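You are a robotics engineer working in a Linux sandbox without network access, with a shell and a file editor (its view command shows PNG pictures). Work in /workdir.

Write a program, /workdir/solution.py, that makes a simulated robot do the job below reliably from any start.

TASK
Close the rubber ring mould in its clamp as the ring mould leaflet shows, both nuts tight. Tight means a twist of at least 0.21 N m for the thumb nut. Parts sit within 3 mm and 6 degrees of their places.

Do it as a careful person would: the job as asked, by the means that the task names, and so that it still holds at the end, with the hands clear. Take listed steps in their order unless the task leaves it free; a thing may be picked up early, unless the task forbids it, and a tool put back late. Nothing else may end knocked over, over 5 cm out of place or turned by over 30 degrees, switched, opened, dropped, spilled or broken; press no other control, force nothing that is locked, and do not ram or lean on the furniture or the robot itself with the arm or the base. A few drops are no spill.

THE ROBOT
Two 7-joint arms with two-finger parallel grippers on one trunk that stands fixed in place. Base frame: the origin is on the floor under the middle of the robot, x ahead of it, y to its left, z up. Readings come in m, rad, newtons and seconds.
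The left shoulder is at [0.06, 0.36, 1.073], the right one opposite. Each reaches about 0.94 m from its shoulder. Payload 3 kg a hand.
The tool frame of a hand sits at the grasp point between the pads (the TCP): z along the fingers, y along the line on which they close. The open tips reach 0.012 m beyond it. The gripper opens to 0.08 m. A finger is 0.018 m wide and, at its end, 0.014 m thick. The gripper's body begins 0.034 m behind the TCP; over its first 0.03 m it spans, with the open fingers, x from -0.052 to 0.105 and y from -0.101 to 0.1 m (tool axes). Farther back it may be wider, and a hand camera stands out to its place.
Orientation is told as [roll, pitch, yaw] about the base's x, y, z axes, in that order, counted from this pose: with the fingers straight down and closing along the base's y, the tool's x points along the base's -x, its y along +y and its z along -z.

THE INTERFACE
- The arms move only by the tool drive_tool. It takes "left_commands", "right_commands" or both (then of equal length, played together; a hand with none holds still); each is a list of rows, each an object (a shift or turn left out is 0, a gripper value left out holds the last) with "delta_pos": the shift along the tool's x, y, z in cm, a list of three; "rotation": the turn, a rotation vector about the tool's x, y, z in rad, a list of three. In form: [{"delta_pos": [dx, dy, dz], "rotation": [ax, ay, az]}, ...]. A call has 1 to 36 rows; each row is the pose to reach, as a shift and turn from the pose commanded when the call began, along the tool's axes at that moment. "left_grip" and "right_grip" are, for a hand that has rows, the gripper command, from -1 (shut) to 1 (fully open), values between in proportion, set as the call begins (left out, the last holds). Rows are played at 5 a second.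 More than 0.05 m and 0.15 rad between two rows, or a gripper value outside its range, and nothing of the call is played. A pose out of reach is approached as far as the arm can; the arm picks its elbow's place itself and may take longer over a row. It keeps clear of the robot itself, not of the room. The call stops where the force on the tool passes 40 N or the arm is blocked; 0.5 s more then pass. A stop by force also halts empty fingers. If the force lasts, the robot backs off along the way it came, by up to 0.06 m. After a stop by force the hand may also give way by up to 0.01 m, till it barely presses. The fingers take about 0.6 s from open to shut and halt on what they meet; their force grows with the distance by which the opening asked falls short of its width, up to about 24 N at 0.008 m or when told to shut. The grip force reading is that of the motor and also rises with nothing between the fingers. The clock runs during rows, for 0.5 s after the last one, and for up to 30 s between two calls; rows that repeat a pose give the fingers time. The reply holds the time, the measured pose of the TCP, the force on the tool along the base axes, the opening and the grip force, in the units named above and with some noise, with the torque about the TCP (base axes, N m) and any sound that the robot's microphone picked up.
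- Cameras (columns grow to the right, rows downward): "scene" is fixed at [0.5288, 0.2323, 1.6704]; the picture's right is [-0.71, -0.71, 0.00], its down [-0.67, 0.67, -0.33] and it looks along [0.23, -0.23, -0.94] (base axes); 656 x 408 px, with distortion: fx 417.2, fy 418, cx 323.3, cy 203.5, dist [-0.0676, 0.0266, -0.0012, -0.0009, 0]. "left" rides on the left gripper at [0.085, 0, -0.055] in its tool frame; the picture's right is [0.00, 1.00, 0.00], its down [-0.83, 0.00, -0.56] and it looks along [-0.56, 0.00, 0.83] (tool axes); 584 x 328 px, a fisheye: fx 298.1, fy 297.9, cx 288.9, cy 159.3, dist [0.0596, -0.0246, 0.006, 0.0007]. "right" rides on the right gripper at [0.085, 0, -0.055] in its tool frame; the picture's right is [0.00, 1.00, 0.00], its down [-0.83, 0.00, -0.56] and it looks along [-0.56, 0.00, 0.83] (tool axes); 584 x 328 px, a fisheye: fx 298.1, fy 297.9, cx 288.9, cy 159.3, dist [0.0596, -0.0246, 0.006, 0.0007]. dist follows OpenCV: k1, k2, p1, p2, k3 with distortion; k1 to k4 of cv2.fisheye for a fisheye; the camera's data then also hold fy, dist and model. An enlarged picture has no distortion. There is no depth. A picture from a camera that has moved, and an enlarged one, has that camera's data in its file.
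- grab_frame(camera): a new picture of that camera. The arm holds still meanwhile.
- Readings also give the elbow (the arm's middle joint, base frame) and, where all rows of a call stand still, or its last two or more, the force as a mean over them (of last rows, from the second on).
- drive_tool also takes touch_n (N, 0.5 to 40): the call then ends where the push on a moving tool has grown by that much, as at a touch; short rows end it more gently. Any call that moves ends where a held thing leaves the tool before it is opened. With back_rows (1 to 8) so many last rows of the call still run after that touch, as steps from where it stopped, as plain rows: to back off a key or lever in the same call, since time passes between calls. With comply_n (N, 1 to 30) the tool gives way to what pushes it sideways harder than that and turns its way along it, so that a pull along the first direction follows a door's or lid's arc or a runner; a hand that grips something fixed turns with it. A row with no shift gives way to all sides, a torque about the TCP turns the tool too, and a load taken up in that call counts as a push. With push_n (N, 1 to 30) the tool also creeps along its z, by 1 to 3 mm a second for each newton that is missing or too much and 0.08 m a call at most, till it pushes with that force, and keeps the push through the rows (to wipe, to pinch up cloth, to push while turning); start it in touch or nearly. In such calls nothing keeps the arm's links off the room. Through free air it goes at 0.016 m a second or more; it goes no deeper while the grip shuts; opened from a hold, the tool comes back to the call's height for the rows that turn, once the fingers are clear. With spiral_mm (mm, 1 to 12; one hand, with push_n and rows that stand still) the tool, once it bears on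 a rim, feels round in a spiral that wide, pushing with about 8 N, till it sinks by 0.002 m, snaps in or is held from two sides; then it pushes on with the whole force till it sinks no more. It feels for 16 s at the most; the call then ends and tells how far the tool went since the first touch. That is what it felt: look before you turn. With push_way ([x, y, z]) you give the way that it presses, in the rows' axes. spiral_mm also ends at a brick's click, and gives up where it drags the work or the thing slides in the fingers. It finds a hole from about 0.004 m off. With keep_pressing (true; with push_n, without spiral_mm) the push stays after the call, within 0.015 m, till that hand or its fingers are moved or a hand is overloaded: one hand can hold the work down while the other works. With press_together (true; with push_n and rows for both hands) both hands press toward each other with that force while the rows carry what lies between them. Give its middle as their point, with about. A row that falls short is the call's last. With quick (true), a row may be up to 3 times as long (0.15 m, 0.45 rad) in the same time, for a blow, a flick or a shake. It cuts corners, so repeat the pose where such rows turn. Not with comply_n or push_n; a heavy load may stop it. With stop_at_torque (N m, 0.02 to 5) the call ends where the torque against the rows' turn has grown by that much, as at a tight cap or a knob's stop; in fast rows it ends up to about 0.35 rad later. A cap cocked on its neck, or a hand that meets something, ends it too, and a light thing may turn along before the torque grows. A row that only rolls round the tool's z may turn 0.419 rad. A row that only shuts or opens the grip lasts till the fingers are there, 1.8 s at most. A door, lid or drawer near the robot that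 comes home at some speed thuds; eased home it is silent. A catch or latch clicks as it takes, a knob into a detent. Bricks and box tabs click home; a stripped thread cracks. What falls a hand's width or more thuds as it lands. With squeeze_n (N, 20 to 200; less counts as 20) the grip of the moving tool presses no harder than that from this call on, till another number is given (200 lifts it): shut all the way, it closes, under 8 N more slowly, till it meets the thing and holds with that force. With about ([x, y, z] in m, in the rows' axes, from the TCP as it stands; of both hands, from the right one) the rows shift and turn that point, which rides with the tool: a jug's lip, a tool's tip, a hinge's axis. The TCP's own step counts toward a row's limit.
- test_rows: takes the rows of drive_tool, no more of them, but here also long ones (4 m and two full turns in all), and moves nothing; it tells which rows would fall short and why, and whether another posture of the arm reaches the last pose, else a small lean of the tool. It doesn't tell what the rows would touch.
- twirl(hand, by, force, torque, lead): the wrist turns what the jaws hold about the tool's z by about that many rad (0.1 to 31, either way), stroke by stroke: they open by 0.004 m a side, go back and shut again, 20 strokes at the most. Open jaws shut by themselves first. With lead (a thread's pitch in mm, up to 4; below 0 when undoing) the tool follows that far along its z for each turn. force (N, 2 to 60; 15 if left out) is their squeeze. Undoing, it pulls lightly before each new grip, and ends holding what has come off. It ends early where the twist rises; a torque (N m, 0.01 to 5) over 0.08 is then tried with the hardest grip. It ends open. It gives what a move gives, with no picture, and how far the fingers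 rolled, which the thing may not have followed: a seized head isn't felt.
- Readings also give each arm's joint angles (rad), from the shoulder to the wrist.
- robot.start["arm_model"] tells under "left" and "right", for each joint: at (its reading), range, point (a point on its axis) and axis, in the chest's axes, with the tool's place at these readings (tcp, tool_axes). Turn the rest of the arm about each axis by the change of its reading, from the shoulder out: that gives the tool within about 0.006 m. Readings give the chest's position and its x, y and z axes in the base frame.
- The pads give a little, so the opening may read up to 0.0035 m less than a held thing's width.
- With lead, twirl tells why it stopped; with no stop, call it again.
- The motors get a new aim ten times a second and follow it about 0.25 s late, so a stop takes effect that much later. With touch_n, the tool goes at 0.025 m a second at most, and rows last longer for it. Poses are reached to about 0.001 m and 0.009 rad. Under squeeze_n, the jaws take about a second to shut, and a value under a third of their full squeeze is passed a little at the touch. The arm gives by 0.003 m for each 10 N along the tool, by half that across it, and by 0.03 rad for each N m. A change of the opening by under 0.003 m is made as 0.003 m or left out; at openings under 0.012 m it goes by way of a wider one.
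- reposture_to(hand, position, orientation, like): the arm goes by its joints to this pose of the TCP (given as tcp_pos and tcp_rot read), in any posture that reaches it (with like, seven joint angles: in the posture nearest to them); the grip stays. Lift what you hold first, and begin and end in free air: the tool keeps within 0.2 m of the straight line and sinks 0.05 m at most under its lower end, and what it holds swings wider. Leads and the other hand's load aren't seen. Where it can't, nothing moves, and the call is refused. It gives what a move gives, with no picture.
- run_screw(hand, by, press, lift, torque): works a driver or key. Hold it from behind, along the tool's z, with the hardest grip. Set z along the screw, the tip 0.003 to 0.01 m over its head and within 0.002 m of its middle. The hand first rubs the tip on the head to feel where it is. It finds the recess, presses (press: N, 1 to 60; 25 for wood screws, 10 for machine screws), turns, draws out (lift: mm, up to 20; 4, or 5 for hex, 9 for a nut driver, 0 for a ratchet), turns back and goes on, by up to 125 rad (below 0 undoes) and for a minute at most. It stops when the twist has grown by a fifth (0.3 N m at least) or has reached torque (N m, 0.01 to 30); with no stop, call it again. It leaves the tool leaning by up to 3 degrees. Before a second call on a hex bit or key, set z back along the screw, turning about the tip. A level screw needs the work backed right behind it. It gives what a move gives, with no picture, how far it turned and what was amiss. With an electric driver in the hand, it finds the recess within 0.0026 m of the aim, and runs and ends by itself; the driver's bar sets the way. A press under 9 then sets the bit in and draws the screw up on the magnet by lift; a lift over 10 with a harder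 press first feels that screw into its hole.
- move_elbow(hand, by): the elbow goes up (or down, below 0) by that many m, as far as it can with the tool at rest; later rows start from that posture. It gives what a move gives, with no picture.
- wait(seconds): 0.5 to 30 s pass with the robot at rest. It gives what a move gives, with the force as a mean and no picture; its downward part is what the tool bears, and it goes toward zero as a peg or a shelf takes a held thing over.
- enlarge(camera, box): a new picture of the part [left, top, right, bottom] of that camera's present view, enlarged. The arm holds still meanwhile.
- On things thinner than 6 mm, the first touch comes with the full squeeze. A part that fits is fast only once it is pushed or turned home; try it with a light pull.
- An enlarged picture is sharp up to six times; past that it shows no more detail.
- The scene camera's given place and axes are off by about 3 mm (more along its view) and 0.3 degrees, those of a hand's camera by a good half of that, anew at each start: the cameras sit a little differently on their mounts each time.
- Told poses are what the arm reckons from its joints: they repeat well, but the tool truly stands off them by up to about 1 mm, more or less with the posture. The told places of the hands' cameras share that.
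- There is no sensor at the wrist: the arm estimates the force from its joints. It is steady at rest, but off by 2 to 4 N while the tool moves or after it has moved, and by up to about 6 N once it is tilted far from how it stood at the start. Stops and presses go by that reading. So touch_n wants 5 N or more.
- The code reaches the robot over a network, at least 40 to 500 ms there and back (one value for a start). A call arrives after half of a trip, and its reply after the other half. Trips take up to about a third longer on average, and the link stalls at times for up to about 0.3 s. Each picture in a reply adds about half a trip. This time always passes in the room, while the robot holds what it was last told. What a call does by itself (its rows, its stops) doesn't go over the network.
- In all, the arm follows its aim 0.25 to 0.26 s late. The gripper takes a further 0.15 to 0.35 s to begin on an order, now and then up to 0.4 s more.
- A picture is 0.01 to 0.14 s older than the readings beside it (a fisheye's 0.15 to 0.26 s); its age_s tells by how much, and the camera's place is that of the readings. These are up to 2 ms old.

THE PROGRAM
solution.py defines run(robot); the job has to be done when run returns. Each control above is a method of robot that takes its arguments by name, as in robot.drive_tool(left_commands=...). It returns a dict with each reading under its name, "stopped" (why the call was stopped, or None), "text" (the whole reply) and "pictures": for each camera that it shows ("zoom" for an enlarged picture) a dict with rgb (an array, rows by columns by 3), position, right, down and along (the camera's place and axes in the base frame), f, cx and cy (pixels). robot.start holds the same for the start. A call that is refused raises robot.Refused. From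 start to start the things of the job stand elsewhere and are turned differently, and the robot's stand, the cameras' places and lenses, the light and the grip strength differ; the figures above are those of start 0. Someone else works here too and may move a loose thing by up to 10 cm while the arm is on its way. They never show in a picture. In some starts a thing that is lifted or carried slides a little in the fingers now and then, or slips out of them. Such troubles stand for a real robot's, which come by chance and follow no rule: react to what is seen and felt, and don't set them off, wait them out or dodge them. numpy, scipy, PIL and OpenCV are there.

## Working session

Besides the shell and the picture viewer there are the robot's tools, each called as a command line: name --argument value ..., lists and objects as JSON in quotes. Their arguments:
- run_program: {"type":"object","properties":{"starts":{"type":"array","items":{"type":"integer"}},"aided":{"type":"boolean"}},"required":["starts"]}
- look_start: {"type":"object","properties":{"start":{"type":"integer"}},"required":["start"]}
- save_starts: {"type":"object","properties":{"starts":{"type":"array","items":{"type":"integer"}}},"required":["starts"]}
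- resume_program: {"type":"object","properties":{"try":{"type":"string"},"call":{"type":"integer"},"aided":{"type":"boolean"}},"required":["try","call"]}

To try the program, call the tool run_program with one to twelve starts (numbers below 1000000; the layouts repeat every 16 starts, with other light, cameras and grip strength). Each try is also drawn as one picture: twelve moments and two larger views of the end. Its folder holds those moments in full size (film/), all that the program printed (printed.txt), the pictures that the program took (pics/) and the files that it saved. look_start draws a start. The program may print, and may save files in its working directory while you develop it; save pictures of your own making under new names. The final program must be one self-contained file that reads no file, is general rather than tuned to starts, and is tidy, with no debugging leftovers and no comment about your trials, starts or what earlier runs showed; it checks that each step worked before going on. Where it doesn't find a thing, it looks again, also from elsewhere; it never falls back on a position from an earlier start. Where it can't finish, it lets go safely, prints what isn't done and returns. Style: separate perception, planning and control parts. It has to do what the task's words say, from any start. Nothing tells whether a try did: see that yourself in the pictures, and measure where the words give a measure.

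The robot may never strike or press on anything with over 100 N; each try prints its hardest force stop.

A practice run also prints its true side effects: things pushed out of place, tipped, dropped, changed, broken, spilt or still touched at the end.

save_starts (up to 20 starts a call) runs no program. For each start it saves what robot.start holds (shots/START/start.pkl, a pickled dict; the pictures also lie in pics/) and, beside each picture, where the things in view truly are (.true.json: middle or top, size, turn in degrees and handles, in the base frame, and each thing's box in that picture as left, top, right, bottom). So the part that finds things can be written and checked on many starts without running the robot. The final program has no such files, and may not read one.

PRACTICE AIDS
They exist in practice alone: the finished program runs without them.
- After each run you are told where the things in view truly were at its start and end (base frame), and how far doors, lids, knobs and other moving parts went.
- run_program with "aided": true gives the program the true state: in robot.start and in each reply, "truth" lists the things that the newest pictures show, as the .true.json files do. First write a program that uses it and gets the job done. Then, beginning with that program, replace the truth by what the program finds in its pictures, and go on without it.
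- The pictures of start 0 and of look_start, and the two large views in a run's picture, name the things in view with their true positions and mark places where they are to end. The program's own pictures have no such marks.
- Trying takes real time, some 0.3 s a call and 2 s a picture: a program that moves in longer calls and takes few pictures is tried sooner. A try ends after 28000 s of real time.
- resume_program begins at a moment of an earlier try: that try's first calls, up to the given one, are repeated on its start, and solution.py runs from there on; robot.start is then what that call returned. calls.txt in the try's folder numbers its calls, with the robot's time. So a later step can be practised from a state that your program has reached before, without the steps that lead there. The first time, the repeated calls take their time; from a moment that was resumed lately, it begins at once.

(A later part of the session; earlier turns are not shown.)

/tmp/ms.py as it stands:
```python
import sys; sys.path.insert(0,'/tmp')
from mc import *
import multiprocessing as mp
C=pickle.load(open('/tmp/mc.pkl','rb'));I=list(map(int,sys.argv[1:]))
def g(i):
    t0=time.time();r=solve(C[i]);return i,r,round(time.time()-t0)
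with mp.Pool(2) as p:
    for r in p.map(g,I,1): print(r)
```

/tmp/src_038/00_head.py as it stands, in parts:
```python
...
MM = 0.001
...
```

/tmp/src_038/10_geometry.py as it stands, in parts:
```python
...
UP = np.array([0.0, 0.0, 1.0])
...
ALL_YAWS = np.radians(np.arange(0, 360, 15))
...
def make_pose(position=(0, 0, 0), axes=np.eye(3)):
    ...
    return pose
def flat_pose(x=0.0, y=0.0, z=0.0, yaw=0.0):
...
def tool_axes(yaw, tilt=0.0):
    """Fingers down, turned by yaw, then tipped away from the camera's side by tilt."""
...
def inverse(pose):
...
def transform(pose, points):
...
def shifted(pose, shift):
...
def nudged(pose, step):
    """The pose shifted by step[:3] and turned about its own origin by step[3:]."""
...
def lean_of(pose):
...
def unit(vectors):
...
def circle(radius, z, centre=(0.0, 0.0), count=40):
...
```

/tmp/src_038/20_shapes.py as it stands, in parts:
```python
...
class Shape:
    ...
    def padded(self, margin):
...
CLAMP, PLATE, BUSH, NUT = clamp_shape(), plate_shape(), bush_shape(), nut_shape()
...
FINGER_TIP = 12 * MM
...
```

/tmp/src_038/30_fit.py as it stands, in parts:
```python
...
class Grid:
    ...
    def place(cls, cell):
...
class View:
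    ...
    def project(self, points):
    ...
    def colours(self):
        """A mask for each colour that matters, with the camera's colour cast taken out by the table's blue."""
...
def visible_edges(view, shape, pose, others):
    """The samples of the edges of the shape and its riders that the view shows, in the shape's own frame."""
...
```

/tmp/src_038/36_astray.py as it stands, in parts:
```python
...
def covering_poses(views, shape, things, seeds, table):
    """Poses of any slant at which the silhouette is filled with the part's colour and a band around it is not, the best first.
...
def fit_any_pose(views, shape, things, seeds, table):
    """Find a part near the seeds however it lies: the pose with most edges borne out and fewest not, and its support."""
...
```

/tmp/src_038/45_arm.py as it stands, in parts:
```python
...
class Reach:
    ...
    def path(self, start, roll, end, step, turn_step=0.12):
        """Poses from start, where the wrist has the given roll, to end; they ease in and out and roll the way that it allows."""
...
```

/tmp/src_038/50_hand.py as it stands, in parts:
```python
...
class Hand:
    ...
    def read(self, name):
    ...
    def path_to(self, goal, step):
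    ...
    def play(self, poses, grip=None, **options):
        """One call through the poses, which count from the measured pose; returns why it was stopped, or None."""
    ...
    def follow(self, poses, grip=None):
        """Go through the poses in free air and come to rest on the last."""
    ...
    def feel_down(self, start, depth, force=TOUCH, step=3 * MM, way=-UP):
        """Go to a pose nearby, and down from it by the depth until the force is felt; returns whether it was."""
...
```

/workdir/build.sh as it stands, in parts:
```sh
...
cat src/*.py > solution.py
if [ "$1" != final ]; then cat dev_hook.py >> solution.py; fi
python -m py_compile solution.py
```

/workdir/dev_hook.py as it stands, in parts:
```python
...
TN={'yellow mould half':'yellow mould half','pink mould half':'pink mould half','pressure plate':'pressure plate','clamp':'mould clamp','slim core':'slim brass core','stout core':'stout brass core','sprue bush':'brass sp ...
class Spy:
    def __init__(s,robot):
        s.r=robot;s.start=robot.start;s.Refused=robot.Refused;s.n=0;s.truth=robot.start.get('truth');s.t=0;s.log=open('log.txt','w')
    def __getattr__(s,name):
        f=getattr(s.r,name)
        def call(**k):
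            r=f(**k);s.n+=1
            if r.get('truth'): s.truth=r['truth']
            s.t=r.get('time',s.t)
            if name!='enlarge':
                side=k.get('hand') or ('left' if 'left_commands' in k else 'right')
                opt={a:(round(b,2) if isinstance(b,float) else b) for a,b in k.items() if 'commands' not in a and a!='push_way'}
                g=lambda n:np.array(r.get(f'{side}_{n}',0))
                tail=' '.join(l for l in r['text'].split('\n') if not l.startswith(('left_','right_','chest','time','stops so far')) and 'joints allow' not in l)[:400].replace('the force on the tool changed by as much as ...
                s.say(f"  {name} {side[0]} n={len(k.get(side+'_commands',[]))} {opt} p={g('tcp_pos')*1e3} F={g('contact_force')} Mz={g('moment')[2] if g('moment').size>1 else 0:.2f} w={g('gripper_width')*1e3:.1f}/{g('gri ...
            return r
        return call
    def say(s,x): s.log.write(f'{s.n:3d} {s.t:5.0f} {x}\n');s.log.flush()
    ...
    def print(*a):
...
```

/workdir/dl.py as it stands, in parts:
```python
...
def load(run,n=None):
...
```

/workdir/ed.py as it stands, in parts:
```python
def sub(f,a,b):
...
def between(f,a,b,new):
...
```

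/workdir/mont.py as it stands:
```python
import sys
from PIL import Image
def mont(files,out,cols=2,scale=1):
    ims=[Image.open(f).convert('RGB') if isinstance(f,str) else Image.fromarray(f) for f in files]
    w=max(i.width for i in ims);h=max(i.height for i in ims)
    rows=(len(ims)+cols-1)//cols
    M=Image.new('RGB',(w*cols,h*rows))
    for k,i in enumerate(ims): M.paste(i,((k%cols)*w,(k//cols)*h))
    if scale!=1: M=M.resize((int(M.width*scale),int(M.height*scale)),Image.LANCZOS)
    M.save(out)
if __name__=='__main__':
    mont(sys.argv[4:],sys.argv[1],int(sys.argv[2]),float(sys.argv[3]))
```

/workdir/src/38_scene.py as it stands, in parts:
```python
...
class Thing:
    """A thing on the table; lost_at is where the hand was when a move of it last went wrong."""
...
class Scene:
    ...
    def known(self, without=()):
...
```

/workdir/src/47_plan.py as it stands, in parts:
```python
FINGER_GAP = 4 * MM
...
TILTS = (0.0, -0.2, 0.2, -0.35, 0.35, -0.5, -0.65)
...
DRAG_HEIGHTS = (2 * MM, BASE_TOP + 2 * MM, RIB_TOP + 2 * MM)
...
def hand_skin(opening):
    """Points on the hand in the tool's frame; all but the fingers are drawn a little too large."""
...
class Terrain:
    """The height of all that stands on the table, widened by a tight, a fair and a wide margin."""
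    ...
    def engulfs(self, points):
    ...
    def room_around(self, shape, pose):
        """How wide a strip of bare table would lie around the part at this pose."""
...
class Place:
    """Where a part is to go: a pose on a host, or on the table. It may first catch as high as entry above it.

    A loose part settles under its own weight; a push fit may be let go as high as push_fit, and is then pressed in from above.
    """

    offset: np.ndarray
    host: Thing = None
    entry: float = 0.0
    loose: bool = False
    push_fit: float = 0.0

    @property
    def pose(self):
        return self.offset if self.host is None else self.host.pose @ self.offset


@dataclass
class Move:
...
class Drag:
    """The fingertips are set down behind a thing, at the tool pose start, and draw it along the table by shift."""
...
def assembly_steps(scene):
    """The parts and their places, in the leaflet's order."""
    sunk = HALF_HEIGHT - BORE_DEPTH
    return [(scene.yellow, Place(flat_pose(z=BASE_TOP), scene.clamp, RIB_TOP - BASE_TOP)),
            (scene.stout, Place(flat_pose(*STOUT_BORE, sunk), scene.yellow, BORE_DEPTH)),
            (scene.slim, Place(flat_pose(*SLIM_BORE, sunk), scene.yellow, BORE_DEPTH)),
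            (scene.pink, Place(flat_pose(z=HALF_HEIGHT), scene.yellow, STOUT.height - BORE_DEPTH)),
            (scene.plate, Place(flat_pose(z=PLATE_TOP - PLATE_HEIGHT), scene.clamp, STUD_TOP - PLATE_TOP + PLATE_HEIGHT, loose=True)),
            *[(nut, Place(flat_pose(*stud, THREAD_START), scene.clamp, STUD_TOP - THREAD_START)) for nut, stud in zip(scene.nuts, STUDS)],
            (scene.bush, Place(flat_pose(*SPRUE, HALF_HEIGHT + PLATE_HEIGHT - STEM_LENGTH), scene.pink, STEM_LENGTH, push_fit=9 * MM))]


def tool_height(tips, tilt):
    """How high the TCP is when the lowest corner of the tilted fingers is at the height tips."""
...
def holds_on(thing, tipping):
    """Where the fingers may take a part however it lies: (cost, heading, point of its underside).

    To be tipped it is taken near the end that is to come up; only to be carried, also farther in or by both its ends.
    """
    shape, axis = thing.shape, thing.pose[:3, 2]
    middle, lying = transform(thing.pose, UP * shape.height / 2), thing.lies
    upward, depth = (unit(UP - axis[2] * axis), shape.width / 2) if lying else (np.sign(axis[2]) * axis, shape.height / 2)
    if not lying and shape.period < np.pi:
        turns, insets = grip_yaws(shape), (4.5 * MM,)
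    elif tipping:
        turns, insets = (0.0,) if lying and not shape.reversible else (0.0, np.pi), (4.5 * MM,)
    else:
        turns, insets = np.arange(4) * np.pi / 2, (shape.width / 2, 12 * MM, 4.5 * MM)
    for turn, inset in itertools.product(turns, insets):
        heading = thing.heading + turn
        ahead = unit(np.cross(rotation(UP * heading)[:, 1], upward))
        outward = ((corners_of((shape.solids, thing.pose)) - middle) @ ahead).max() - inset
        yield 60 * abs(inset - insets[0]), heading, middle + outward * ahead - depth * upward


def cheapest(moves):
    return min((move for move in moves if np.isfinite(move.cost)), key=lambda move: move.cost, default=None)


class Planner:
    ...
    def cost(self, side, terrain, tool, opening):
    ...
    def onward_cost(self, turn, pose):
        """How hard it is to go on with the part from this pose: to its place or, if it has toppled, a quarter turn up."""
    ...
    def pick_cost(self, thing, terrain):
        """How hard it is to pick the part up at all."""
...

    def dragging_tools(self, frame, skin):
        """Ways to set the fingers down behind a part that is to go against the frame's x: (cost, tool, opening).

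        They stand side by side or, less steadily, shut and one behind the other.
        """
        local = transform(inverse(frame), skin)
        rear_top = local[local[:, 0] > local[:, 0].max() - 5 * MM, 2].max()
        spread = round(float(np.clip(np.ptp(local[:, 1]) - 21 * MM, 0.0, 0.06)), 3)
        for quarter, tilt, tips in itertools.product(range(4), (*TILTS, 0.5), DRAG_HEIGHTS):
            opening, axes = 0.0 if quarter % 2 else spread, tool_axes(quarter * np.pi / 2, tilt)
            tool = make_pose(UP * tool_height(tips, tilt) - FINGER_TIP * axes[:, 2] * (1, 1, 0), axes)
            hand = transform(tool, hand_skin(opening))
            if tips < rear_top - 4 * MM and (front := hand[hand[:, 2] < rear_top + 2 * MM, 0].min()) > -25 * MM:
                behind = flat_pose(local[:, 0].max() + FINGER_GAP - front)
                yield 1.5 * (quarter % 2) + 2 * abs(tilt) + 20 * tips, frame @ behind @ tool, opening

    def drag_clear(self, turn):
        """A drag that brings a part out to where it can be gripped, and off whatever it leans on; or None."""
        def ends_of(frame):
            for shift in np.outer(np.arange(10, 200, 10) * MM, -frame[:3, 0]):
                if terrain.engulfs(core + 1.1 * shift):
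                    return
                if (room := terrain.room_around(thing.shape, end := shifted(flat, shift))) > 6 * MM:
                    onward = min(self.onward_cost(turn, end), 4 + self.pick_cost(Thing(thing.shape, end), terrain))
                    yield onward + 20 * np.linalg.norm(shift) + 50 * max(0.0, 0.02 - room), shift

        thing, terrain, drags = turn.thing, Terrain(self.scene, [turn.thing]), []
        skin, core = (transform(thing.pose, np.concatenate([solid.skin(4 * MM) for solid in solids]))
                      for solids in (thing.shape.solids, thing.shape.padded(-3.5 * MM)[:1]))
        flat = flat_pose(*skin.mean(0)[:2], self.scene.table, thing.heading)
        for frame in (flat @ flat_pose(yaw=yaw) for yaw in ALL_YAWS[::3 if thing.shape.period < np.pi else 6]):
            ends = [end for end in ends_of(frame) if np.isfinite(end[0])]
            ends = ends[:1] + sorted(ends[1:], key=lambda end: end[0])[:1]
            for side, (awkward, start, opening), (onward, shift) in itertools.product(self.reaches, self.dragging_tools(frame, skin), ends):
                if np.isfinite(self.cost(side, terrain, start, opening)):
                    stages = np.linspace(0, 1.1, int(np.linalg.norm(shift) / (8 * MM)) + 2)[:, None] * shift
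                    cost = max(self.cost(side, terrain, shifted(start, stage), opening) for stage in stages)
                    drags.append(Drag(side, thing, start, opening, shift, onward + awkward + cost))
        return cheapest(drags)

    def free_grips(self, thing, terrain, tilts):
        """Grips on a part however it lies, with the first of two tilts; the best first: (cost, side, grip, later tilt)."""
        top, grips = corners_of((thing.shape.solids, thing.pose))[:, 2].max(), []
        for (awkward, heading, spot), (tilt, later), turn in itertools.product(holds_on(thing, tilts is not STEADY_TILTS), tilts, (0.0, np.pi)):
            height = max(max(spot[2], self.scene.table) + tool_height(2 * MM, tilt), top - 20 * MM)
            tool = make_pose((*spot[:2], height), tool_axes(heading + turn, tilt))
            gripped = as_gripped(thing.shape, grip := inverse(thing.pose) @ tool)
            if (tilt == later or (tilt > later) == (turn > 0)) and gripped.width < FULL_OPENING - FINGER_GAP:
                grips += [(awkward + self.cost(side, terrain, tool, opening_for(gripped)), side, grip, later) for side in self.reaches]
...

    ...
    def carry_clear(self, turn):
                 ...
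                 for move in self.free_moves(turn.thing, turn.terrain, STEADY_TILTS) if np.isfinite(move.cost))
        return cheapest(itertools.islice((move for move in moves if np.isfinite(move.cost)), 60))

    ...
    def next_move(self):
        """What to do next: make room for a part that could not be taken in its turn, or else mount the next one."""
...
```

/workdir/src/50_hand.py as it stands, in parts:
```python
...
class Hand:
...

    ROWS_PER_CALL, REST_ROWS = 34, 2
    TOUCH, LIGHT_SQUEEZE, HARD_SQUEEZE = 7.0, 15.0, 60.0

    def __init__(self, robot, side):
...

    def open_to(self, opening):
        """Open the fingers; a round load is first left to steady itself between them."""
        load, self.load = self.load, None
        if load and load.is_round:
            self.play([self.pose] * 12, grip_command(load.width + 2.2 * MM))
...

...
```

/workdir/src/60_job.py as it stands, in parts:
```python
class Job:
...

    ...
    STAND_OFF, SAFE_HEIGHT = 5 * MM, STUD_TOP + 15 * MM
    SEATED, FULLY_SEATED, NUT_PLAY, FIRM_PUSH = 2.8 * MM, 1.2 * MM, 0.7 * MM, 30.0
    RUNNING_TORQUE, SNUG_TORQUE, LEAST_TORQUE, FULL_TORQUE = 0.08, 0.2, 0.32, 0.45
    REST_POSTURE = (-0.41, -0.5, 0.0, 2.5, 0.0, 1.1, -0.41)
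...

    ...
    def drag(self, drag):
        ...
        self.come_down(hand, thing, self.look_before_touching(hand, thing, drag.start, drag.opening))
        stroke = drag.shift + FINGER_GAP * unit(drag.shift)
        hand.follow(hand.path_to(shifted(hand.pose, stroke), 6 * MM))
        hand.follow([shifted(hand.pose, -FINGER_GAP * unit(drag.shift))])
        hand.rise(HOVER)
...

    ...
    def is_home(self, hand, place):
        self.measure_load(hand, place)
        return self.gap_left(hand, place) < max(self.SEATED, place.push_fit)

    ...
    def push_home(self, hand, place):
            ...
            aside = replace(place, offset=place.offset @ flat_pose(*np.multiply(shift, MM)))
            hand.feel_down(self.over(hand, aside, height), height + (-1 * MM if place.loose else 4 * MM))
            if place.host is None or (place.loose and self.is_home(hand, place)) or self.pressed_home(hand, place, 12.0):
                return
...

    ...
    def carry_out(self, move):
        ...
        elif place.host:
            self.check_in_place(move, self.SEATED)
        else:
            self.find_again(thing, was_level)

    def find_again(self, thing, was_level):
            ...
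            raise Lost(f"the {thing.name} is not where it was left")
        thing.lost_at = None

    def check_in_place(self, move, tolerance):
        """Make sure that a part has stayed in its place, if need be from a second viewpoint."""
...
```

View /workdir/v/a.png

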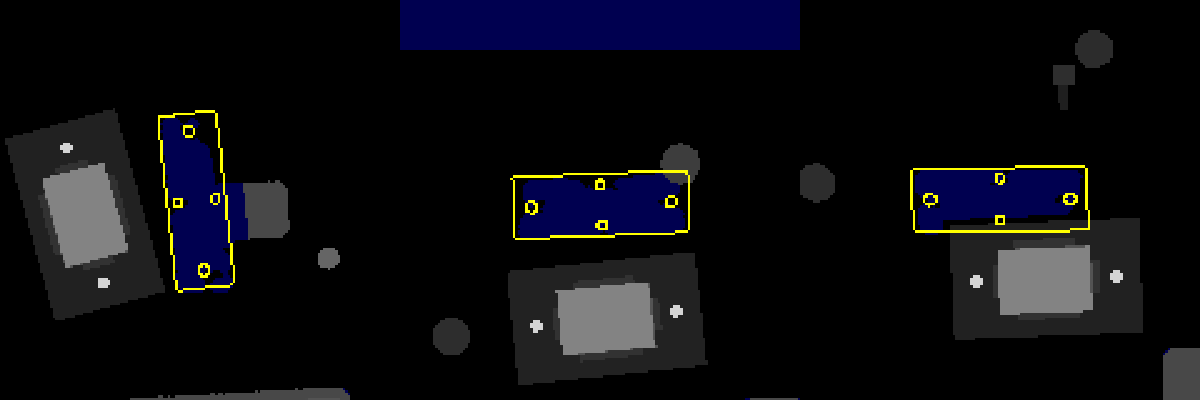

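```bash
cd /workdir && cat > /tmp/e.py <<'E'
import sys; sys.path.insert(0,'/workdir')
from ed import *
f='src/47_plan.py'
between(f,'    def dragging_tools(self','    def drag_clear','')
sub(f,'''def cheapest(moves):''','''def dragging_tools(skin):
    """Ways to set the fingers down behind a part that is to go against the x of its skin's frame: (cost, tool, opening).

    They stand apart, side by side, or, less steadily, shut and turned any way.
    """
    rear = skin[skin[:, 0] > skin[:, 0].max() - 5 * MM]
    spread = round(float(np.clip(np.ptp(skin[:, 1]) - 21 * MM, 0.0, 0.06)), 3)
    stances = [(0.0, yaw, spread, 0.0) for yaw in (0.0, np.pi)]
    stances += [(1.5 + 2 * abs(np.sin(2 * yaw)) + 200 * abs(aside), yaw, 0.0, aside)
                for yaw in ALL_YAWS[::2] for aside in {0.0, spread / 4, -spread / 4}]
    for (awkward, yaw, opening, aside), tilt, tips in itertools.product(stances, (*TILTS, 0.5), DRAG_HEIGHTS):
        axes = tool_axes(yaw, tilt)
        tool = make_pose((0, aside, tool_height(tips, tilt)) - FINGER_TIP * axes[:, 2] * (1, 1, 0), axes)
        hand = transform(tool, hand_skin(opening))
        front = hand[hand[:, 2] < rear[:, 2].max() + 2 * MM, 0].min(initial=0.0)
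        if front > -25 * MM and tips + 4 * MM < rear[np.abs(rear[:, 1] - aside) < opening / 2 + 7 * MM, 2].max(initial=0.0):
            yield awkward + 2 * abs(tilt) + 20 * tips, flat_pose(rear[:, 0].max() + FINGER_GAP - front) @ tool, opening


def cheapest(moves, among=None):
    """The cheapest of the first so many moves that are possible, or None."""
    possible = (move for move in moves if np.isfinite(move.cost))
    return min(itertools.islice(possible, among), key=lambda move: move.cost, default=None)
XXX''')
sub(f,'''XXX
    return min((move for move in moves if np.isfinite(move.cost)), key=lambda move: move.cost, default=None)
''','')
between(f,'    def drag_clear(self','    def free_grips','''    def drag_ends(self, turn, terrain, solid_ground, flat, way):
        """Shifts along the way that leave the part, lying flat, where it can be gripped, each with the cost of going on."""
        shape = turn.thing.shape
        core = transform(turn.thing.pose, shape.padded(-3.5 * MM)[0].skin(4 * MM))
        shoved = False
        for shift in np.outer(np.arange(10, 200, 10) * MM, way):
            if solid_ground.engulfs(core + 1.1 * shift):
                return
            shoved |= terrain.engulfs(core + shift)
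            if (room := terrain.room_around(shape, end := shifted(flat, shift))) > 6 * MM:
                onward = min(self.onward_cost(turn, end), 4 + self.pick_cost(Thing(shape, end), terrain))
                yield onward + 20 * np.linalg.norm(shift) + 50 * max(0.0, 0.02 - room) + 8 * shoved, shift

    def drags_by(self, thing, terrain, frame, onward, shift):
        """Drags of the thing by a shift against the frame's x, the handiest first."""
        skin = transform(inverse(frame) @ thing.pose, np.concatenate([solid.skin(4 * MM) for solid in thing.shape.solids]))
        stages = np.linspace(0, 1.1, int(np.linalg.norm(shift) / (8 * MM)) + 2)[:, None] * shift
        for (awkward, tool, opening), side in itertools.product(sorted(dragging_tools(skin), key=lambda way: way[0]), self.reaches):
            costs = list(itertools.takewhile(np.isfinite, (self.cost(side, terrain, shifted(frame @ tool, stage), opening) for stage in stages)))
            if len(costs) == len(stages):
                yield Drag(side, thing, frame @ tool, opening, shift, onward + awkward + max(costs))

    def drag_clear(self, turn):
        """A drag that brings a part out to where it can be gripped, and off whatever it leans on; or None.

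        Small parts may be shoved along if there is no other way.
        """
        thing, drags = turn.thing, []
        small = [part for part in self.scene.loose if part.shape.width <= NUT.width]
        terrain, solid_ground = Terrain(self.scene, [thing]), Terrain(self.scene, [thing, *small])
        flat = flat_pose(*thing.middle[:2], self.scene.table, thing.heading)
        for frame in (flat @ flat_pose(yaw=yaw) for yaw in ALL_YAWS[::3 if thing in small else 6]):
            ends = [end for end in self.drag_ends(turn, terrain, solid_ground, flat, -frame[:3, 0]) if np.isfinite(end[0])]
            for onward, shift in ends[:1] + sorted(ends[1:], key=lambda end: end[0])[:1]:
                drags += itertools.islice(self.drags_by(thing, terrain, frame, onward, shift), 20)
        return cheapest(drags)

''')
sub(f,"        return cheapest(itertools.islice((move for move in moves if np.isfinite(move.cost)), 60))","        return cheapest(moves, among=60)")
sub(f,"    middle, lying = transform(thing.pose, UP * shape.height / 2), thing.lies\n","    middle, lying = thing.middle, thing.lies\n")
sub('src/38_scene.py','''    @property
    def stands(self):''','''    @property
    def middle(self):
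        return transform(self.pose, UP * self.shape.height / 2)

    @property
    def stands(self):''')
f='src/60_job.py'
sub(f,"        thing.lost_at = None\n","")
sub(f,'''        stroke = drag.shift + FINGER_GAP * unit(drag.shift)
        hand.follow(hand.path_to(shifted(hand.pose, stroke), 6 * MM))
''','''        hand.feel_down(hand.pose, np.linalg.norm(drag.shift) + FINGER_GAP, self.DRAGGING_FORCE, way=unit(drag.shift))
''')
sub(f,"    SEATED, FULLY_SEATED, NUT_PLAY, FIRM_PUSH = 2.8 * MM, 1.2 * MM, 0.7 * MM, 30.0\n","    SEATED, FULLY_SEATED, NUT_PLAY = 2.8 * MM, 1.2 * MM, 0.7 * MM\n    DRAGGING_FORCE, FIRM_PUSH = 18.0, 30.0\n")
f='src/50_hand.py'
sub(f,'''    def open_to(self, opening):
        """Open the fingers; a round load is first left to steady itself between them."""
        load, self.load = self.load, None
''','''    def ease_off(self):
        """Take most of the strain out of the arm, which would else spring forward as the fingers open."""
        force, twist = self.read("contact_force"), self.read("moment")[2]
        spare = max(np.linalg.norm(force) - self.RESTING_FORCE, 0.0) * unit(force + 1e-9)
        if np.linalg.norm(spare) > 1.0 or abs(twist) > 0.5:
            self.play([nudged(self.pose, np.multiply([*spare, 0.0, 0.0, twist * (abs(twist) > 0.5)], self.GIVE))] * 2)

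    def open_to(self, opening):
        """Open the fingers; a round load is first left to steady itself between them."""
        load, self.load = self.load, None
        self.ease_off()
''')
sub(f,"    TOUCH, LIGHT_SQUEEZE, HARD_SQUEEZE = 7.0, 15.0, 60.0\n","    RESTING_FORCE, TOUCH, LIGHT_SQUEEZE, HARD_SQUEEZE = 4.0, 7.0, 15.0, 60.0\n    GIVE = (0.15 * MM, 0.15 * MM, 0.3 * MM, 0.03, 0.03, 0.03)\n")
sub('dev_hook.py',"            r=f(**k);s.n+=1\n","            if s.n>CAP: raise KeyboardInterrupt('cap')\n            r=f(**k);s.n+=1\n")
sub('dev_hook.py',"class Spy:","CAP=900\nclass Spy:")
E
python /tmp/e.py; sed -n 50,54p src/10_geometry.py; sed -n 75,77p src/10_geometry.py; export OMP_NUM_THREADS=1 OPENBLAS_NUM_THREADS=1; cat > /tmp/b3.py <<'E'
import sys; sys.path.insert(0,'/tmp')
from b import *
for run,n,name in(('039_start87',423,'plate'),('039_start90',547,'plate'),('039_start92',468,'plate')):
    sc,P,views=load(run,n);t0=time.time()
    try:
        m=P.next_move();print(type(m).__name__,m.thing.name,m.side,m.cost,m.shift,m.opening,(inverse(m.thing.pose)@m.start)[:3,3]*1e3,np.pi-lean_of(m.start),time.time()-t0)
    except Trouble as e: print(e)
E
python /tmp/b3.py; python /tmp/p.py 12 13; python /tmp/ms.py 114 140 142 320 262 322 323 351 353 382 384 410 472 290 37 190 164; grep -h -B1 -A2 "let_go" runs/039_start88/log.txt | grep drive_tool | cut -c1-140 | head -8; grep -h "push_n" runs/039_start88/log.txt | cut -c1-140 | head -6
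```

```text
def nudged(pose, step):
    """The pose shifted by step[:3] and turned about its own origin by step[3:]."""
    return make_pose(pose[:3, 3] + step[:3], rotation(step[3:]) @ pose[:3, :3])


def unit(vectors):
    return vectors / np.maximum(np.linalg.norm(vectors, axis=-1, keepdims=True), 1e-12)

Drag pressure plate left 9.828358947966409 [-0.16 -0.02 -0.  ] 0.0 [-89.16 -16.64  17.21] 0.3500000000000001 0.4561595916748047
Drag pressure plate right 14.827123743705085 [ 0.01 -0.15 -0.  ] 0.0 [96.    0.79  6.5 ] 0.0 1.4118638038635254
Drag pressure plate left 7.843410587435015 [-0.    0.19 -0.  ] 0.0 [-96.03   3.78  12.28] 0.5 0.3072667121887207
12 DRAG pressure plate right [-0.04  0.   -0.  ] t0.35 2.9 | yel:r 2.4 | sto:r 0.0 | sli:r 0.1 | pin:r 0.2 | pre:r 0.0 | thu:r 0.0 | thu:r 0.0 | spr:r 0.0 1.6
(114, (True, ['DRAG:pre', 'mount:pre']), 1)
(140, (False, ['STUCK']), 0)
(142, (False, ['STUCK']), 0)
(320, (False, ['mv:thu', 'STUCK']), 3)
(262, (True, ['DRAG:pre', 'mount:pre']), 1)
(322, (True, ['DRAG:pre', 'mount:pre']), 1)
(323, (True, ['DRAG:pre', 'mount:pre']), 1)
(351, (True, ['DRAG:pre', 'mount:pre']), 1)
(353, (True, ['DRAG:pre', 'mount:pre']), 1)
(382, (True, ['DRAG:pre', 'mount:pre']), 0)
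(384, (True, ['DRAG:pre', 'mount:pre']), 1)
(410, (True, ['DRAG:pre', 'mount:pre']), 1)
(472, (True, ['DRAG:pre', 'mount:pre']), 1)
(290, (True, ['DRAG:pre', 'mount:pre']), 1)
(37, (False, ['STUCK']), 6)
(190, (False, ['STUCK']), 3)
(164, (False, ['STUCK']), 3)
 93   229   drive_tool r n=1 {'right_grip': 0.45} p=[567.6   7.9 772.4] F=[ 0.7 -0.6  2.9] Mz=-0.11 w=58.5/0 j3=0.64 j7=-0.04 ez=1.23 | 
 94   232   drive_tool r n=8 {} p=[566.7   8.2 812.6] F=[-0.9  1.4  0.4] Mz=-0.09 w=58.5/0 j3=0.71 j7=-0.08 ez=1.26 | 
145   356   drive_tool l n=12 {'left_grip': -0.46} p=[561.5  -6.9 783.5] F=[1.5 1.4 0.4] Mz=0.10 w=21.4/0 j3=0.65 j7=-0.36 ez=1.24 | 
146   357   drive_tool l n=1 {'left_grip': -0.31} p=[561.5  -6.8 783.5] F=[1.5 1.6 0.4] Mz=0.10 w=27.4/0 j3=0.65 j7=-0.36 ez=1.24 | 
196   473   drive_tool r n=12 {'right_grip': -0.57} p=[574.8  24.6 784.6] F=[0.2 2.1 2. ] Mz=-0.06 w=16.8/0 j3=0.72 j7=-0.05 ez=1.22 | 
197   475   drive_tool r n=1 {'right_grip': -0.43} p=[574.9  24.3 784.5] F=[0.4 1.7 0.9] Mz=-0.07 w=22.8/0 j3=0.72 j7=-0.05 ez=1.22 | 
263   650   drive_tool l n=1 {'left_grip': 0.45} p=[570.8  14.7 785.6] F=[3.4 0.8 0.2] Mz=0.14 w=58.5/0 j3=0.71 j7=-0.94 ez=1.24 | 
264   653   drive_tool l n=8 {} p=[569.7  14.5 820.6] F=[ 1.   1.2 -1.7] Mz=-0.11 w=58.5/0 j3=0.76 j7=-0.96 ez=1.26 | 
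 85   218   drive_tool r n=5 {'push_n': 12.0} p=[567.3   9.1 776.9] F=[-2.7 -3.3 12.4] Mz=-0.10 w=47.4/40 j3=0.65 j7=-0.04 ez=1.24 | 
 91   226   drive_tool r n=5 {'push_n': 12.0} p=[567.6   7.9 772.4] F=[2.7 4.1 7.5] Mz=0.09 w=47.4/40 j3=0.64 j7=-0.04 ez=1.23 | 
143   352   drive_tool l n=5 {'push_n': 12.0} p=[561.5  -6.9 783.3] F=[-1.1  4.3 11.3] Mz=0.11 w=18.4/40 j3=0.65 j7=-0.36 ez=1.24 | 
194   469   drive_tool r n=5 {'push_n': 12.0} p=[575.1  24.6 788.3] F=[0.4 1.6 3.4] Mz=-0.10 w=13.8/40 j3=0.73 j7=-0.05 ez=1.22 | 
259   643   drive_tool l n=5 {'push_n': 12.0} p=[569.8  14.2 789.7] F=[1.7 0.3 0. ] Mz=0.03 w=47.4/39 j3=0.72 j7=-0.94 ez=1.24 | 
261   648   drive_tool l n=17 {'push_n': 22.0} p=[570.6  14.3 785. ] F=[-2.6  2.3 20.5] Mz=-0.06 w=47.4/40 j3=0.71 j7=-0.94 ez=1.24 | 
```

```bash
cd /workdir && cp /tmp/src_038/50_hand.py src/50_hand.py && cat > solution.py <<'E'
import numpy as np
def show(r): print([np.round(r['right_'+k],4).tolist() for k in('tcp_pos','tcp_rot','contact_force','moment','gripper_width')],r.get('stopped'),[(t['name'][:6],t['centre'],t['yaw'],t.get('tilt')) for t in r.get('truth') or [] if t['name'][:4] in('pres','pink','moul','yell')])
def run(robot):
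    show(robot.start)
    show(robot.drive_tool(right_commands=[{"delta_pos":[0,0,0],"rotation":[0,0,0]}],right_grip=0.5))
    show(robot.drive_tool(right_commands=[{"delta_pos":[0,0,0],"rotation":[0,0,0]}],right_grip=0.5))
    robot.grab_frame(camera='right')
E
sed -n 598,604p runs/039_start92/calls.txt | cut -c1-200
```

```text
598 1364.0 s enlarge
599 1381.2 s drive_tool
600 1381.2 s enlarge
601 1383.1 s drive_tool
602 1383.2 s enlarge
603 1385.3 s drive_tool
604 1387.5 s drive_tool
```

resume_program --try "039_start92" --call 602 --aided true

```text
start 92: the program ran to its end; ended at 1387 s after 3 calls; force stops 1, the hardest at 40 N; side effects: none; picture: runs/040_start92/film.png
truly, at the start (base frame, m): mould clamp middle [0.694, -0.078, 0.776], turned -88.0 degrees; yellow mould half middle [0.547, 0.078, 0.748], turned -173.0 degrees; pink mould half middle [0.542, -0.234, 0.748], turned 172.0 degrees; pressure plate middle [0.818, -0.199, 0.744], turned -97.0 degrees; slim brass core middle [0.617, -0.1, 0.751], turned -31.0 degrees; stout brass core middle [0.575, -0.173, 0.751], turned -58.0 degrees; brass sprue bush middle [0.573, -0.067, 0.757], turned -160.0 degrees; thumb nut middle [0.51, -0.04, 0.747], turned 25.0 degrees; thumb nut middle [0.617, -0.262, 0.747], turned 4.0 degrees; black case middle [0.63, 0.21, 0.749], turned -94.0 degrees; white card box right front ear middle [0.583, 0.292, 0.741], turned to -0.0 degrees (shut 90.0, open 0.0)
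truly, at the end (base frame, m): mould clamp middle [0.692, -0.079, 0.776], turned -88.0 degrees; yellow mould half middle [0.692, -0.079, 0.76], turned -88.0 degrees; pink mould half middle [0.693, -0.08, 0.776], turned -88.0 degrees; pressure plate middle [0.692, -0.078, 0.788], turned -89.0 degrees; slim brass core middle [0.692, -0.062, 0.771], turned 96.0 degrees; stout brass core middle [0.693, -0.095, 0.771], turned 18.0 degrees; brass sprue bush middle [0.541, -0.064, 0.748], turned -88.0 degrees; thumb nut middle [0.51, -0.04, 0.747], turned 25.0 degrees; thumb nut middle [0.617, -0.262, 0.747], turned 4.0 degrees; bush block middle [0.77, 0.04, 0.75], turned -90.0 degrees; ring mould leaflet middle [0.988, -0.077, 0.873], turned -94.0 degrees; orange case middle [0.72, 0.205, 0.749], turned -82.0 degrees; black case middle [0.63, 0.21, 0.749], turned -94.0 degrees; white card box inner wall middle [0.536, 0.4, 0.741], turned to 0.0 degrees (shut 90.0, open 0.0); white card box right side middle [0.668, 0.292, 0.741], turned to 0.0 degrees (shut 90.0, open 0.0); white card box right back ear middle [0.751, 0.292, 0.741], turned to 0.0 degrees (shut 90.0, open 0.0)
truly, parts that move: white card box right front ear turns from 90 (shut) to 0 (open) degrees: -0 at the start, -0 to -0 on the way, -0 at the end; white card box inner wall turns from 90 (shut) to 0 (open) degrees: 0 at the start, 0 to 0 on the way, 0 at the end; white card box left front ear turns from 90 (shut) to 0 (open) degrees: -0 at the start, -0 to -0 on the way, -0 at the end; white card box wall top turns from 90 (shut) to 0 (open) degrees: -0 at the start, -0 to -0 on the way, -0 at the end; white card box front wall turns from 90 (shut) to 0 (open) degrees: -0 at the start, -0 to -0 on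 the way, -0 at the end; white card box left side turns from 90 (shut) to 0 (open) degrees: 0 at the start, 0 to 0 on the way, 0 at the end; white card box right side turns from 90 (shut) to 0 (open) degrees: 0 at the start, 0 to 0 on the way, 0 at the end; white card box right back ear turns from 90 (shut) to 0 (open) degrees: 0 at the start, 0 to 0 on the way, 0 at the end
[[0.6915, -0.0854, 0.7973], [-0.002, -0.002, 1.564], [-5.0, -5.5, 21.5], [-0.05, 0.61, 0.77], 0.0516] None [('mould ', [0.692, -0.079, 0.776], -88.0, 0), ('yellow', [0.692, -0.079, 0.76], -88.0, 0), ('pink m', [0.693, -0.08, 0.776], -88.0, 0), ('pressu', [0.692, -0.078, 0.787], -89.0, 0)]
[[0.6916, -0.0854, 0.7981], [0.0, -0.001, 1.565], [0.1, -1.3, 0.6], [0.03, 0.39, -0.04], 0.0598] None [('mould ', [0.692, -0.079, 0.776], -88.0, 0), ('yellow', [0.692, -0.079, 0.76], -88.0, 0), ('pink m', [0.693, -0.08, 0.776], -88.0, 0), ('pressu', [0.692, -0.078, 0.788], -89.0, 0)]
[[0.6916, -0.0854, 0.7981], [0.0, -0.001, 1.565], [0.1, -1.3, 0.5], [0.02, 0.39, -0.05], 0.0598] None [('mould ', [0.692, -0.079, 0.776], -88.0, 0), ('yellow', [0.692, -0.079, 0.76], -88.0, 0), ('pink m', [0.693, -0.08, 0.776], -88.0, 0), ('pressu', [0.692, -0.078, 0.788], -89.0, 0)]
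```

```bash
cd /workdir && cat > /tmp/e.py <<'E'
import sys; sys.path.insert(0,'/workdir')
from ed import *
f='src/47_plan.py'
sub(f,"    A loose part settles under its own weight; a push fit may be let go as high as push_fit, and is then pressed in from above.\n",
"    It may be let go as high as loose_fit, to settle by its weight, or as high as push_fit, to be pressed in from above.\n")
sub(f,"    loose: bool = False\n","    loose_fit: float = 0.0\n")
sub(f,"loose=True","loose_fit=5 * MM")
f='src/60_job.py'
sub(f,"max(self.SEATED, place.push_fit)","max(self.SEATED, place.loose_fit, place.push_fit)")
sub(f,"if place.loose else","if place.loose_fit else")
sub(f,"(place.loose and","(place.loose_fit and")
sub(f,"            self.check_in_place(move, self.SEATED)\n","            self.check_in_place(move, max(self.SEATED, place.loose_fit))\n")
E
python /tmp/e.py; sed -n 28,247p src/30_fit.py
```

```text
class View:
    """An undistorted picture, the camera's pose, and the things that may stand in its way."""

    TABLE_TINT = np.array([0.72, 1.0, 1.28])

    def __init__(self, picture, camera, blockers=()):
        self.rgb = np.asarray(picture["rgb"], np.uint8)
        self.image = cv2.GaussianBlur(self.rgb.astype(np.float32), (0, 0), 0.8)
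        self.focal = np.array([picture["f"], picture.get("fy", picture["f"])])
        self.centre = np.array([picture["cx"], picture["cy"]])
        self.camera, self.blockers = camera, list(blockers)

    @classmethod
    def imagined(cls, camera, blockers):
        """A blank view of about the field of a hand's camera, to tell what it would show."""
        return cls({"rgb": np.zeros((60, 110, 3)), "f": 50.0, "cx": 55.0, "cy": 30.0}, camera, blockers)

    @property
    def eye(self):
        return self.camera[:3, 3]

    def local(self, points):
        return (points - self.eye) @ self.camera[:3, :3]

    def project(self, points):
        local = self.local(points)
        return self.centre + self.focal * local[..., :2] / np.maximum(local[..., 2:], 1e-3)

    def on_level(self, pixels, z):
        """Where the rays through the pixels meet a level plane."""
        slopes = (np.asarray(pixels) - self.centre) / self.focal
        rays = np.concatenate([slopes, np.ones_like(slopes[..., :1])], -1) @ self.camera[:3, :3].T
        return self.eye + rays * (z - self.eye[2]) / np.minimum(rays[..., 2:], -1e-3)

    def contains(self, pixels, border=4):
        return ((pixels > border) & (pixels < np.array(self.rgb.shape[1::-1]) - 1 - border)).all(-1)

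    def sample(self, pixels, image=None):
        image = self.image if image is None else image
        flat = np.asarray(pixels, np.float32).reshape(-1, 2)
        padded = np.resize(flat, (int(np.ceil(len(flat) / 512)) or 1, 512, 2))
        values = cv2.remap(image, padded[..., 0], padded[..., 1], cv2.INTER_LINEAR, borderMode=cv2.BORDER_REPLICATE)
        return values.reshape(-1, *image.shape[2:])[:len(flat)].reshape(*np.shape(pixels)[:-1], *image.shape[2:])

    def hidden(self, points, things, margin):
        hidden = np.zeros(len(points), bool)
        for solids, pose in things:
            back = inverse(pose)
            eye, local = transform(back, self.eye), transform(back, points)
            for solid in solids:
                hidden |= solid.hides(eye, local, margin)
        return hidden

    def clear_of(self, points, others):
        """Which points are in the picture, with neither the hand nor another thing before them."""
        return self.contains(self.project(points)) & ~self.hidden(points, list(others) + self.blockers, 0.8 * MM)

    def shadow_of(self, things, margin):
        """The pixels that the things cover."""
        mask = np.zeros(self.rgb.shape[:2], np.uint8)
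        for solids, pose in things:
            for solid in solids:
                points = transform(pose, solid.grown(margin).skin(30 * MM))
                if self.local(points)[:, 2].min() > 0.02:
                    cv2.fillConvexPoly(mask, cv2.convexHull(self.project(points).round().astype(np.int32)), 1)
        return mask > 0

    @cached_property
    def unblocked(self):
        return ~self.shadow_of(self.blockers, 2 * MM)

    @cached_property
    def colours(self):
        """A mask for each colour that matters, with the camera's colour cast taken out by the table's blue."""
        def analysed(image):
            hue, saturation, value = np.moveaxis(cv2.cvtColor(image / 255, cv2.COLOR_RGB2HSV), -1, 0)
            return hue, saturation, value, (hue > 190) & (hue < 240) & (saturation > 0.22)

        _, saturation, _, blue = analysed(self.image)
        plain = blue & (saturation > 0.3)
        tint = np.median(self.image[plain], 0) if plain.mean() > 0.1 else self.TABLE_TINT
        gains = np.clip(self.TABLE_TINT * tint.mean() / tint, 0.85, 1.18).astype(np.float32)
        hue, saturation, value, blue = analysed(self.image * gains)
        light = np.median(value[blue]) if blue.mean() > 0.02 else 0.45
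        return {"table": blue,
                "pink": ((hue > 315) | (hue < 10)) & (saturation > 0.17) & (saturation < 0.6),
                "gold": (hue > 12) & (hue < 80) & (saturation > 0.3),
                "steel": (saturation < 0.22) & (value > 0.7 * light),
                "black": (saturation < 0.26) & (value < 0.9 * light)}

    def from_above(self, mask, z):
        """The mask laid onto the map's grid at height z, with NaN where the view shows nothing."""
        plane = np.array([[0, Grid.CELL, Grid.LOW[0] - self.eye[0]], [Grid.CELL, 0, Grid.LOW[1] - self.eye[1]],
                          [0, 0, z - self.eye[2]]])
        lens = np.array([[self.focal[0], 0, self.centre[0]], [0, self.focal[1], self.centre[1]], [0, 0, 1]])
        return cv2.warpPerspective(np.where(self.unblocked, mask, np.nan).astype(np.float32),
                                   lens @ self.camera[:3, :3].T @ plane, Grid.SHAPE[::-1],
                                   flags=cv2.INTER_LINEAR | cv2.WARP_INVERSE_MAP, borderValue=np.nan)


def own_edges(view, shape, pose, others):
    eye = transform(inverse(pose), view.eye)
    edges = np.concatenate([shape.edges, *(shape.underside if eye[2] < 0 else ()), *[side.flanks(eye) for side in shape.round_sides]])
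    points = transform(pose, edges[:, :3])
    facing = np.abs((unit(edges[:, :3] - eye) * edges[:, 3:]).sum(-1)) < 0.97
    return edges[facing & view.clear_of(points, others) & ~view.hidden(points, [(shape.solids, pose)], -0.25 * MM)]


def visible_edges(view, shape, pose, others):
    """The samples of the edges of the shape and its riders that the view shows, in the shape's own frame."""
    members = [(shape, np.eye(4)), *shape.riders]
    bodies = [(member.solids, pose @ offset) for member, offset in members]
    shown = []
    for index, (member, offset) in enumerate(members):
        edges = own_edges(view, member, pose @ offset, [*others, *bodies[:index], *bodies[index + 1:]])
        shown.append(np.hstack([transform(offset, edges[:, :3]), edges[:, 3:] @ offset[:3, :3].T]))
    return np.concatenate(shown)


def share_shown(view, shape, pose, others):
    return len(visible_edges(view, shape, pose, others)) / len(shape.edges)


def projected_edges(view, edges, pose):
    """The edge samples as points, pixels and unit normals in the picture."""
    points = transform(pose, edges[:, :3])
    pixels = view.project(points)
    along = unit(view.project(points + 0.1 * MM * edges[:, 3:] @ pose[:3, :3].T) - pixels)
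    return points, pixels, np.stack([-along[:, 1], along[:, 0]], -1)


def nearest_steps(view, pixels, normals, reach):
    """How far along each normal the colour steps most sharply, and how clear that step is (0 to 1)."""
    offsets = np.arange(-reach - 2, reach + 3)
    along = np.stack([normals[:, 1], -normals[:, 0]], -1)
    grid = (pixels[:, None, None] + offsets[None, :, None, None] * normals[:, None, None]
            + np.array([-2, 0, 2])[None, None, :, None] * along[:, None, None])
    profile = view.sample(grid).mean(2)
    steps = np.linalg.norm(profile[:, 2:] - profile[:, :-2], axis=-1)
    contrast = steps[:, 1:-1] / (profile[:, 2:-2].mean(-1) + 40)
    peaks = (steps[:, 1:-1] >= steps[:, :-2]) & (steps[:, 1:-1] > steps[:, 2:])
    merit = peaks * np.minimum(contrast, 0.5) * np.exp(-0.7 * (offsets[2:-2] / reach) ** 2)
    rows, best = np.arange(len(pixels)), merit.argmax(1)
    before, peak, after = (steps[rows, best + k] for k in range(3))
    fraction = 0.5 * (before - after) / np.minimum(before - 2 * peak + after, -1e-6)
    clarity = peaks[rows, best] * np.clip((contrast[rows, best] - 0.035) / 0.1, 0, 1)
    return offsets[2:-2][best] + np.clip(fraction, -0.5, 0.5), clarity


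def edge_equations(view, edges, pose, reach):
    """Pixel misfits of the edges, their weights, and their slopes for a step of the part and of the camera."""
    points, pixels, normals = projected_edges(view, edges, pose)
    local = view.local(points)
    reach = int(np.clip(reach * view.focal[0] / local[:, 2].mean(), 3, 30))
    misfits, clarity = nearest_steps(view, pixels, normals, reach)
    slope = normals * view.focal / local[:, 2:]
    slope = np.column_stack([slope, -(slope * local[:, :2]).sum(-1) / local[:, 2]])
    world = slope @ view.camera[:3, :3].T
    by_part = np.hstack([world, np.cross(points - pose[:3, 3], world)])
    by_camera = -np.hstack([slope, np.cross(local, slope)])
    return misfits, clarity, by_part, by_camera, reach


def solve_robustly(slopes, misfits, clarity, scale, prior_weights, prior_misfits):
    """Least squares that discounts stray edges; all edges together count as a few dozen measurements."""
    step = np.zeros(slopes.shape[1])
    share = min(1.0, 60 / max(clarity.sum(), 1)) / 0.5 ** 2
    for width in (2 * scale, scale, scale):
        weights = share * clarity / (1 + ((misfits - slopes @ step) / width) ** 2) ** 2
        normal = (slopes * weights[:, None]).T @ slopes + prior_weights
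        step = np.linalg.solve(normal, slopes.T @ (weights * misfits) + prior_weights @ prior_misfits)
    return step


def fit_pose(views, shape, pose, leeway, others=(), anchor=None, reach=2 * MM, axes=np.eye(3)):
    """Draw the shape's edges onto those in the views; leeway says how far the pose may leave the anchor.

    Leeway is three shifts and three turns along the given axes.
    Returns the pose and its support: the share of the visible edges that the pictures bear out.
    """
    anchor = pose if anchor is None else anchor
    frame = np.kron(np.eye(2), axes)
    prior = frame @ np.diag(np.asarray(leeway) ** -2.0) @ frame.T
    support = 0.0
    for stage in (1, 1, 0.6, 0.6, 0.3, 0.3, 0.2):
        shown = [(view, visible_edges(view, shape, pose, others)) for view in views]
        equations = [edge_equations(view, edges, pose, stage * reach) for view, edges in shown if len(edges) > 8]
        if not equations:
            return pose, 0.0
        misfits, clarity, slopes = (np.concatenate([part[k] for part in equations]) for k in range(3))
        scale = max(1.2, 0.35 * max(part[4] for part in equations))
        step = solve_robustly(slopes, misfits, clarity, scale, prior, pose_difference(anchor, pose))
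        support = float((np.minimum(2 * clarity, 1) * (np.abs(misfits - slopes @ step) < 1.3)).mean())
        pose = nudged(pose, step)
    return pose, support


def fit_mount(views, shape, pose, others):
    """The small shift and turn of the camera on its mount that makes all views of a part on the table agree.

    Returns it with the part's pose and the support that the views then give.
    """
    views, told, table = [copy.copy(view) for view in views], [view.camera for view in views], pose[2, 3]
    pose = fit_pose(views, shape, pose, ON_TABLE, others, reach=6 * MM)[0]
    mount = np.zeros(6)
    leeway = np.array([0.02, 0.02, 0.5 * MM, 1e-3, 1e-3, 0.3] + [1.5 * MM] * 3 + [0.003] * 3)
    for reach in (3.5, 3.5, 2, 2, 1, 1, 0.7, 0.7):
        equations = [edge_equations(view, visible_edges(view, shape, pose, others), pose, reach * MM) for view in views]
        misfits, clarity, by_part, by_camera = (np.concatenate([part[k] for part in equations]) for k in range(4))
        slopes = np.hstack([by_part, by_camera])
        prior = np.concatenate([UP * (table - pose[2, 3]), swing_between(pose[:3, 2], UP), -mount])
        step = solve_robustly(slopes, misfits, clarity, 0.5 * equations[0][4], np.diag((0.25 * leeway) ** -2.0), prior)
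        pose, mount = nudged(pose, step[:6]), mount + step[6:]
        for view, camera in zip(views, told):
            view.camera = camera @ nudged(np.eye(4), mount)
    return nudged(np.eye(4), mount), pose, np.median([fit_pose([view], shape, pose, ANY_HEIGHT, others)[1] for view in views])
```

```bash
cd /workdir && cat > /tmp/n.py <<'E'
import sys; sys.path.insert(0,'/workdir')
from dl import *
sc,P,views=load('039_start91',314)
V=views(315,325);nut=[n for n in sc.nuts if n.pose is None][0];spot=np.array([.602,-.05,.764])
extent=np.array([.1,.1,0]);seeds=np.append(spot[:2],sc.table)+np.random.default_rng(0).uniform(-extent,extent+UP*.085,(60000,3))
things=sc.known([nut]);oth=[(t.shape.solids,t.pose) for t in things]
G=covering_poses(V,NUT,things,seeds,sc.table)
print([((transform(g,UP*.0075)*1e3).round().tolist(),round(np.degrees(lean_of(g)))) for g in G[::3]])
p,s=fit_any_pose(V,NUT,things,seeds,sc.table);print(transform(p,UP*.0075)*1e3,np.degrees(lean_of(p)),s)
L=[]
for v in V:
    c=v.project(np.array([[.598,-.049,.754]]))[0];k=2.6;M=np.array([[k,0,130-k*c[0]],[0,k,130-k*c[1]]])
    im=cv2.warpAffine((255*(v.rgb/255)**.6).astype(np.uint8),M,(260,260),flags=cv2.INTER_CUBIC)
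    for q in v.project(transform(p,visible_edges(v,NUT,p,oth)[:,:3])): cv2.circle(im,tuple(np.rint(M@[*q,1]).astype(int).tolist()),1,(255,0,0),-1)
    L.append(np.vstack([im,cv2.warpAffine(np.dstack([v.colours['black']]*3).astype(np.uint8)*255,M,(260,260))[50:210]]))
cv2.imwrite('v/a.png',np.hstack(L)[...,::-1])
E
python /tmp/n.py
```

```text
[([600.0, -50.0, 756.0], 163), ([600.0, -50.0, 757.0], 169), ([601.0, -51.0, 756.0], 174), ([600.0, -50.0, 757.0], 158), ([601.0, -50.0, 754.0], 8), ([601.0, -50.0, 754.0], 14), ([600.0, -50.0, 754.0], 20), ([601.0, -50.0, 753.0], 7), ([601.0, -50.0, 757.0], 164), ([602.0, -51.0, 756.0], 171)]
[602.57 -49.41 751.98] 33.77103109438367 0.45789191126823425
```

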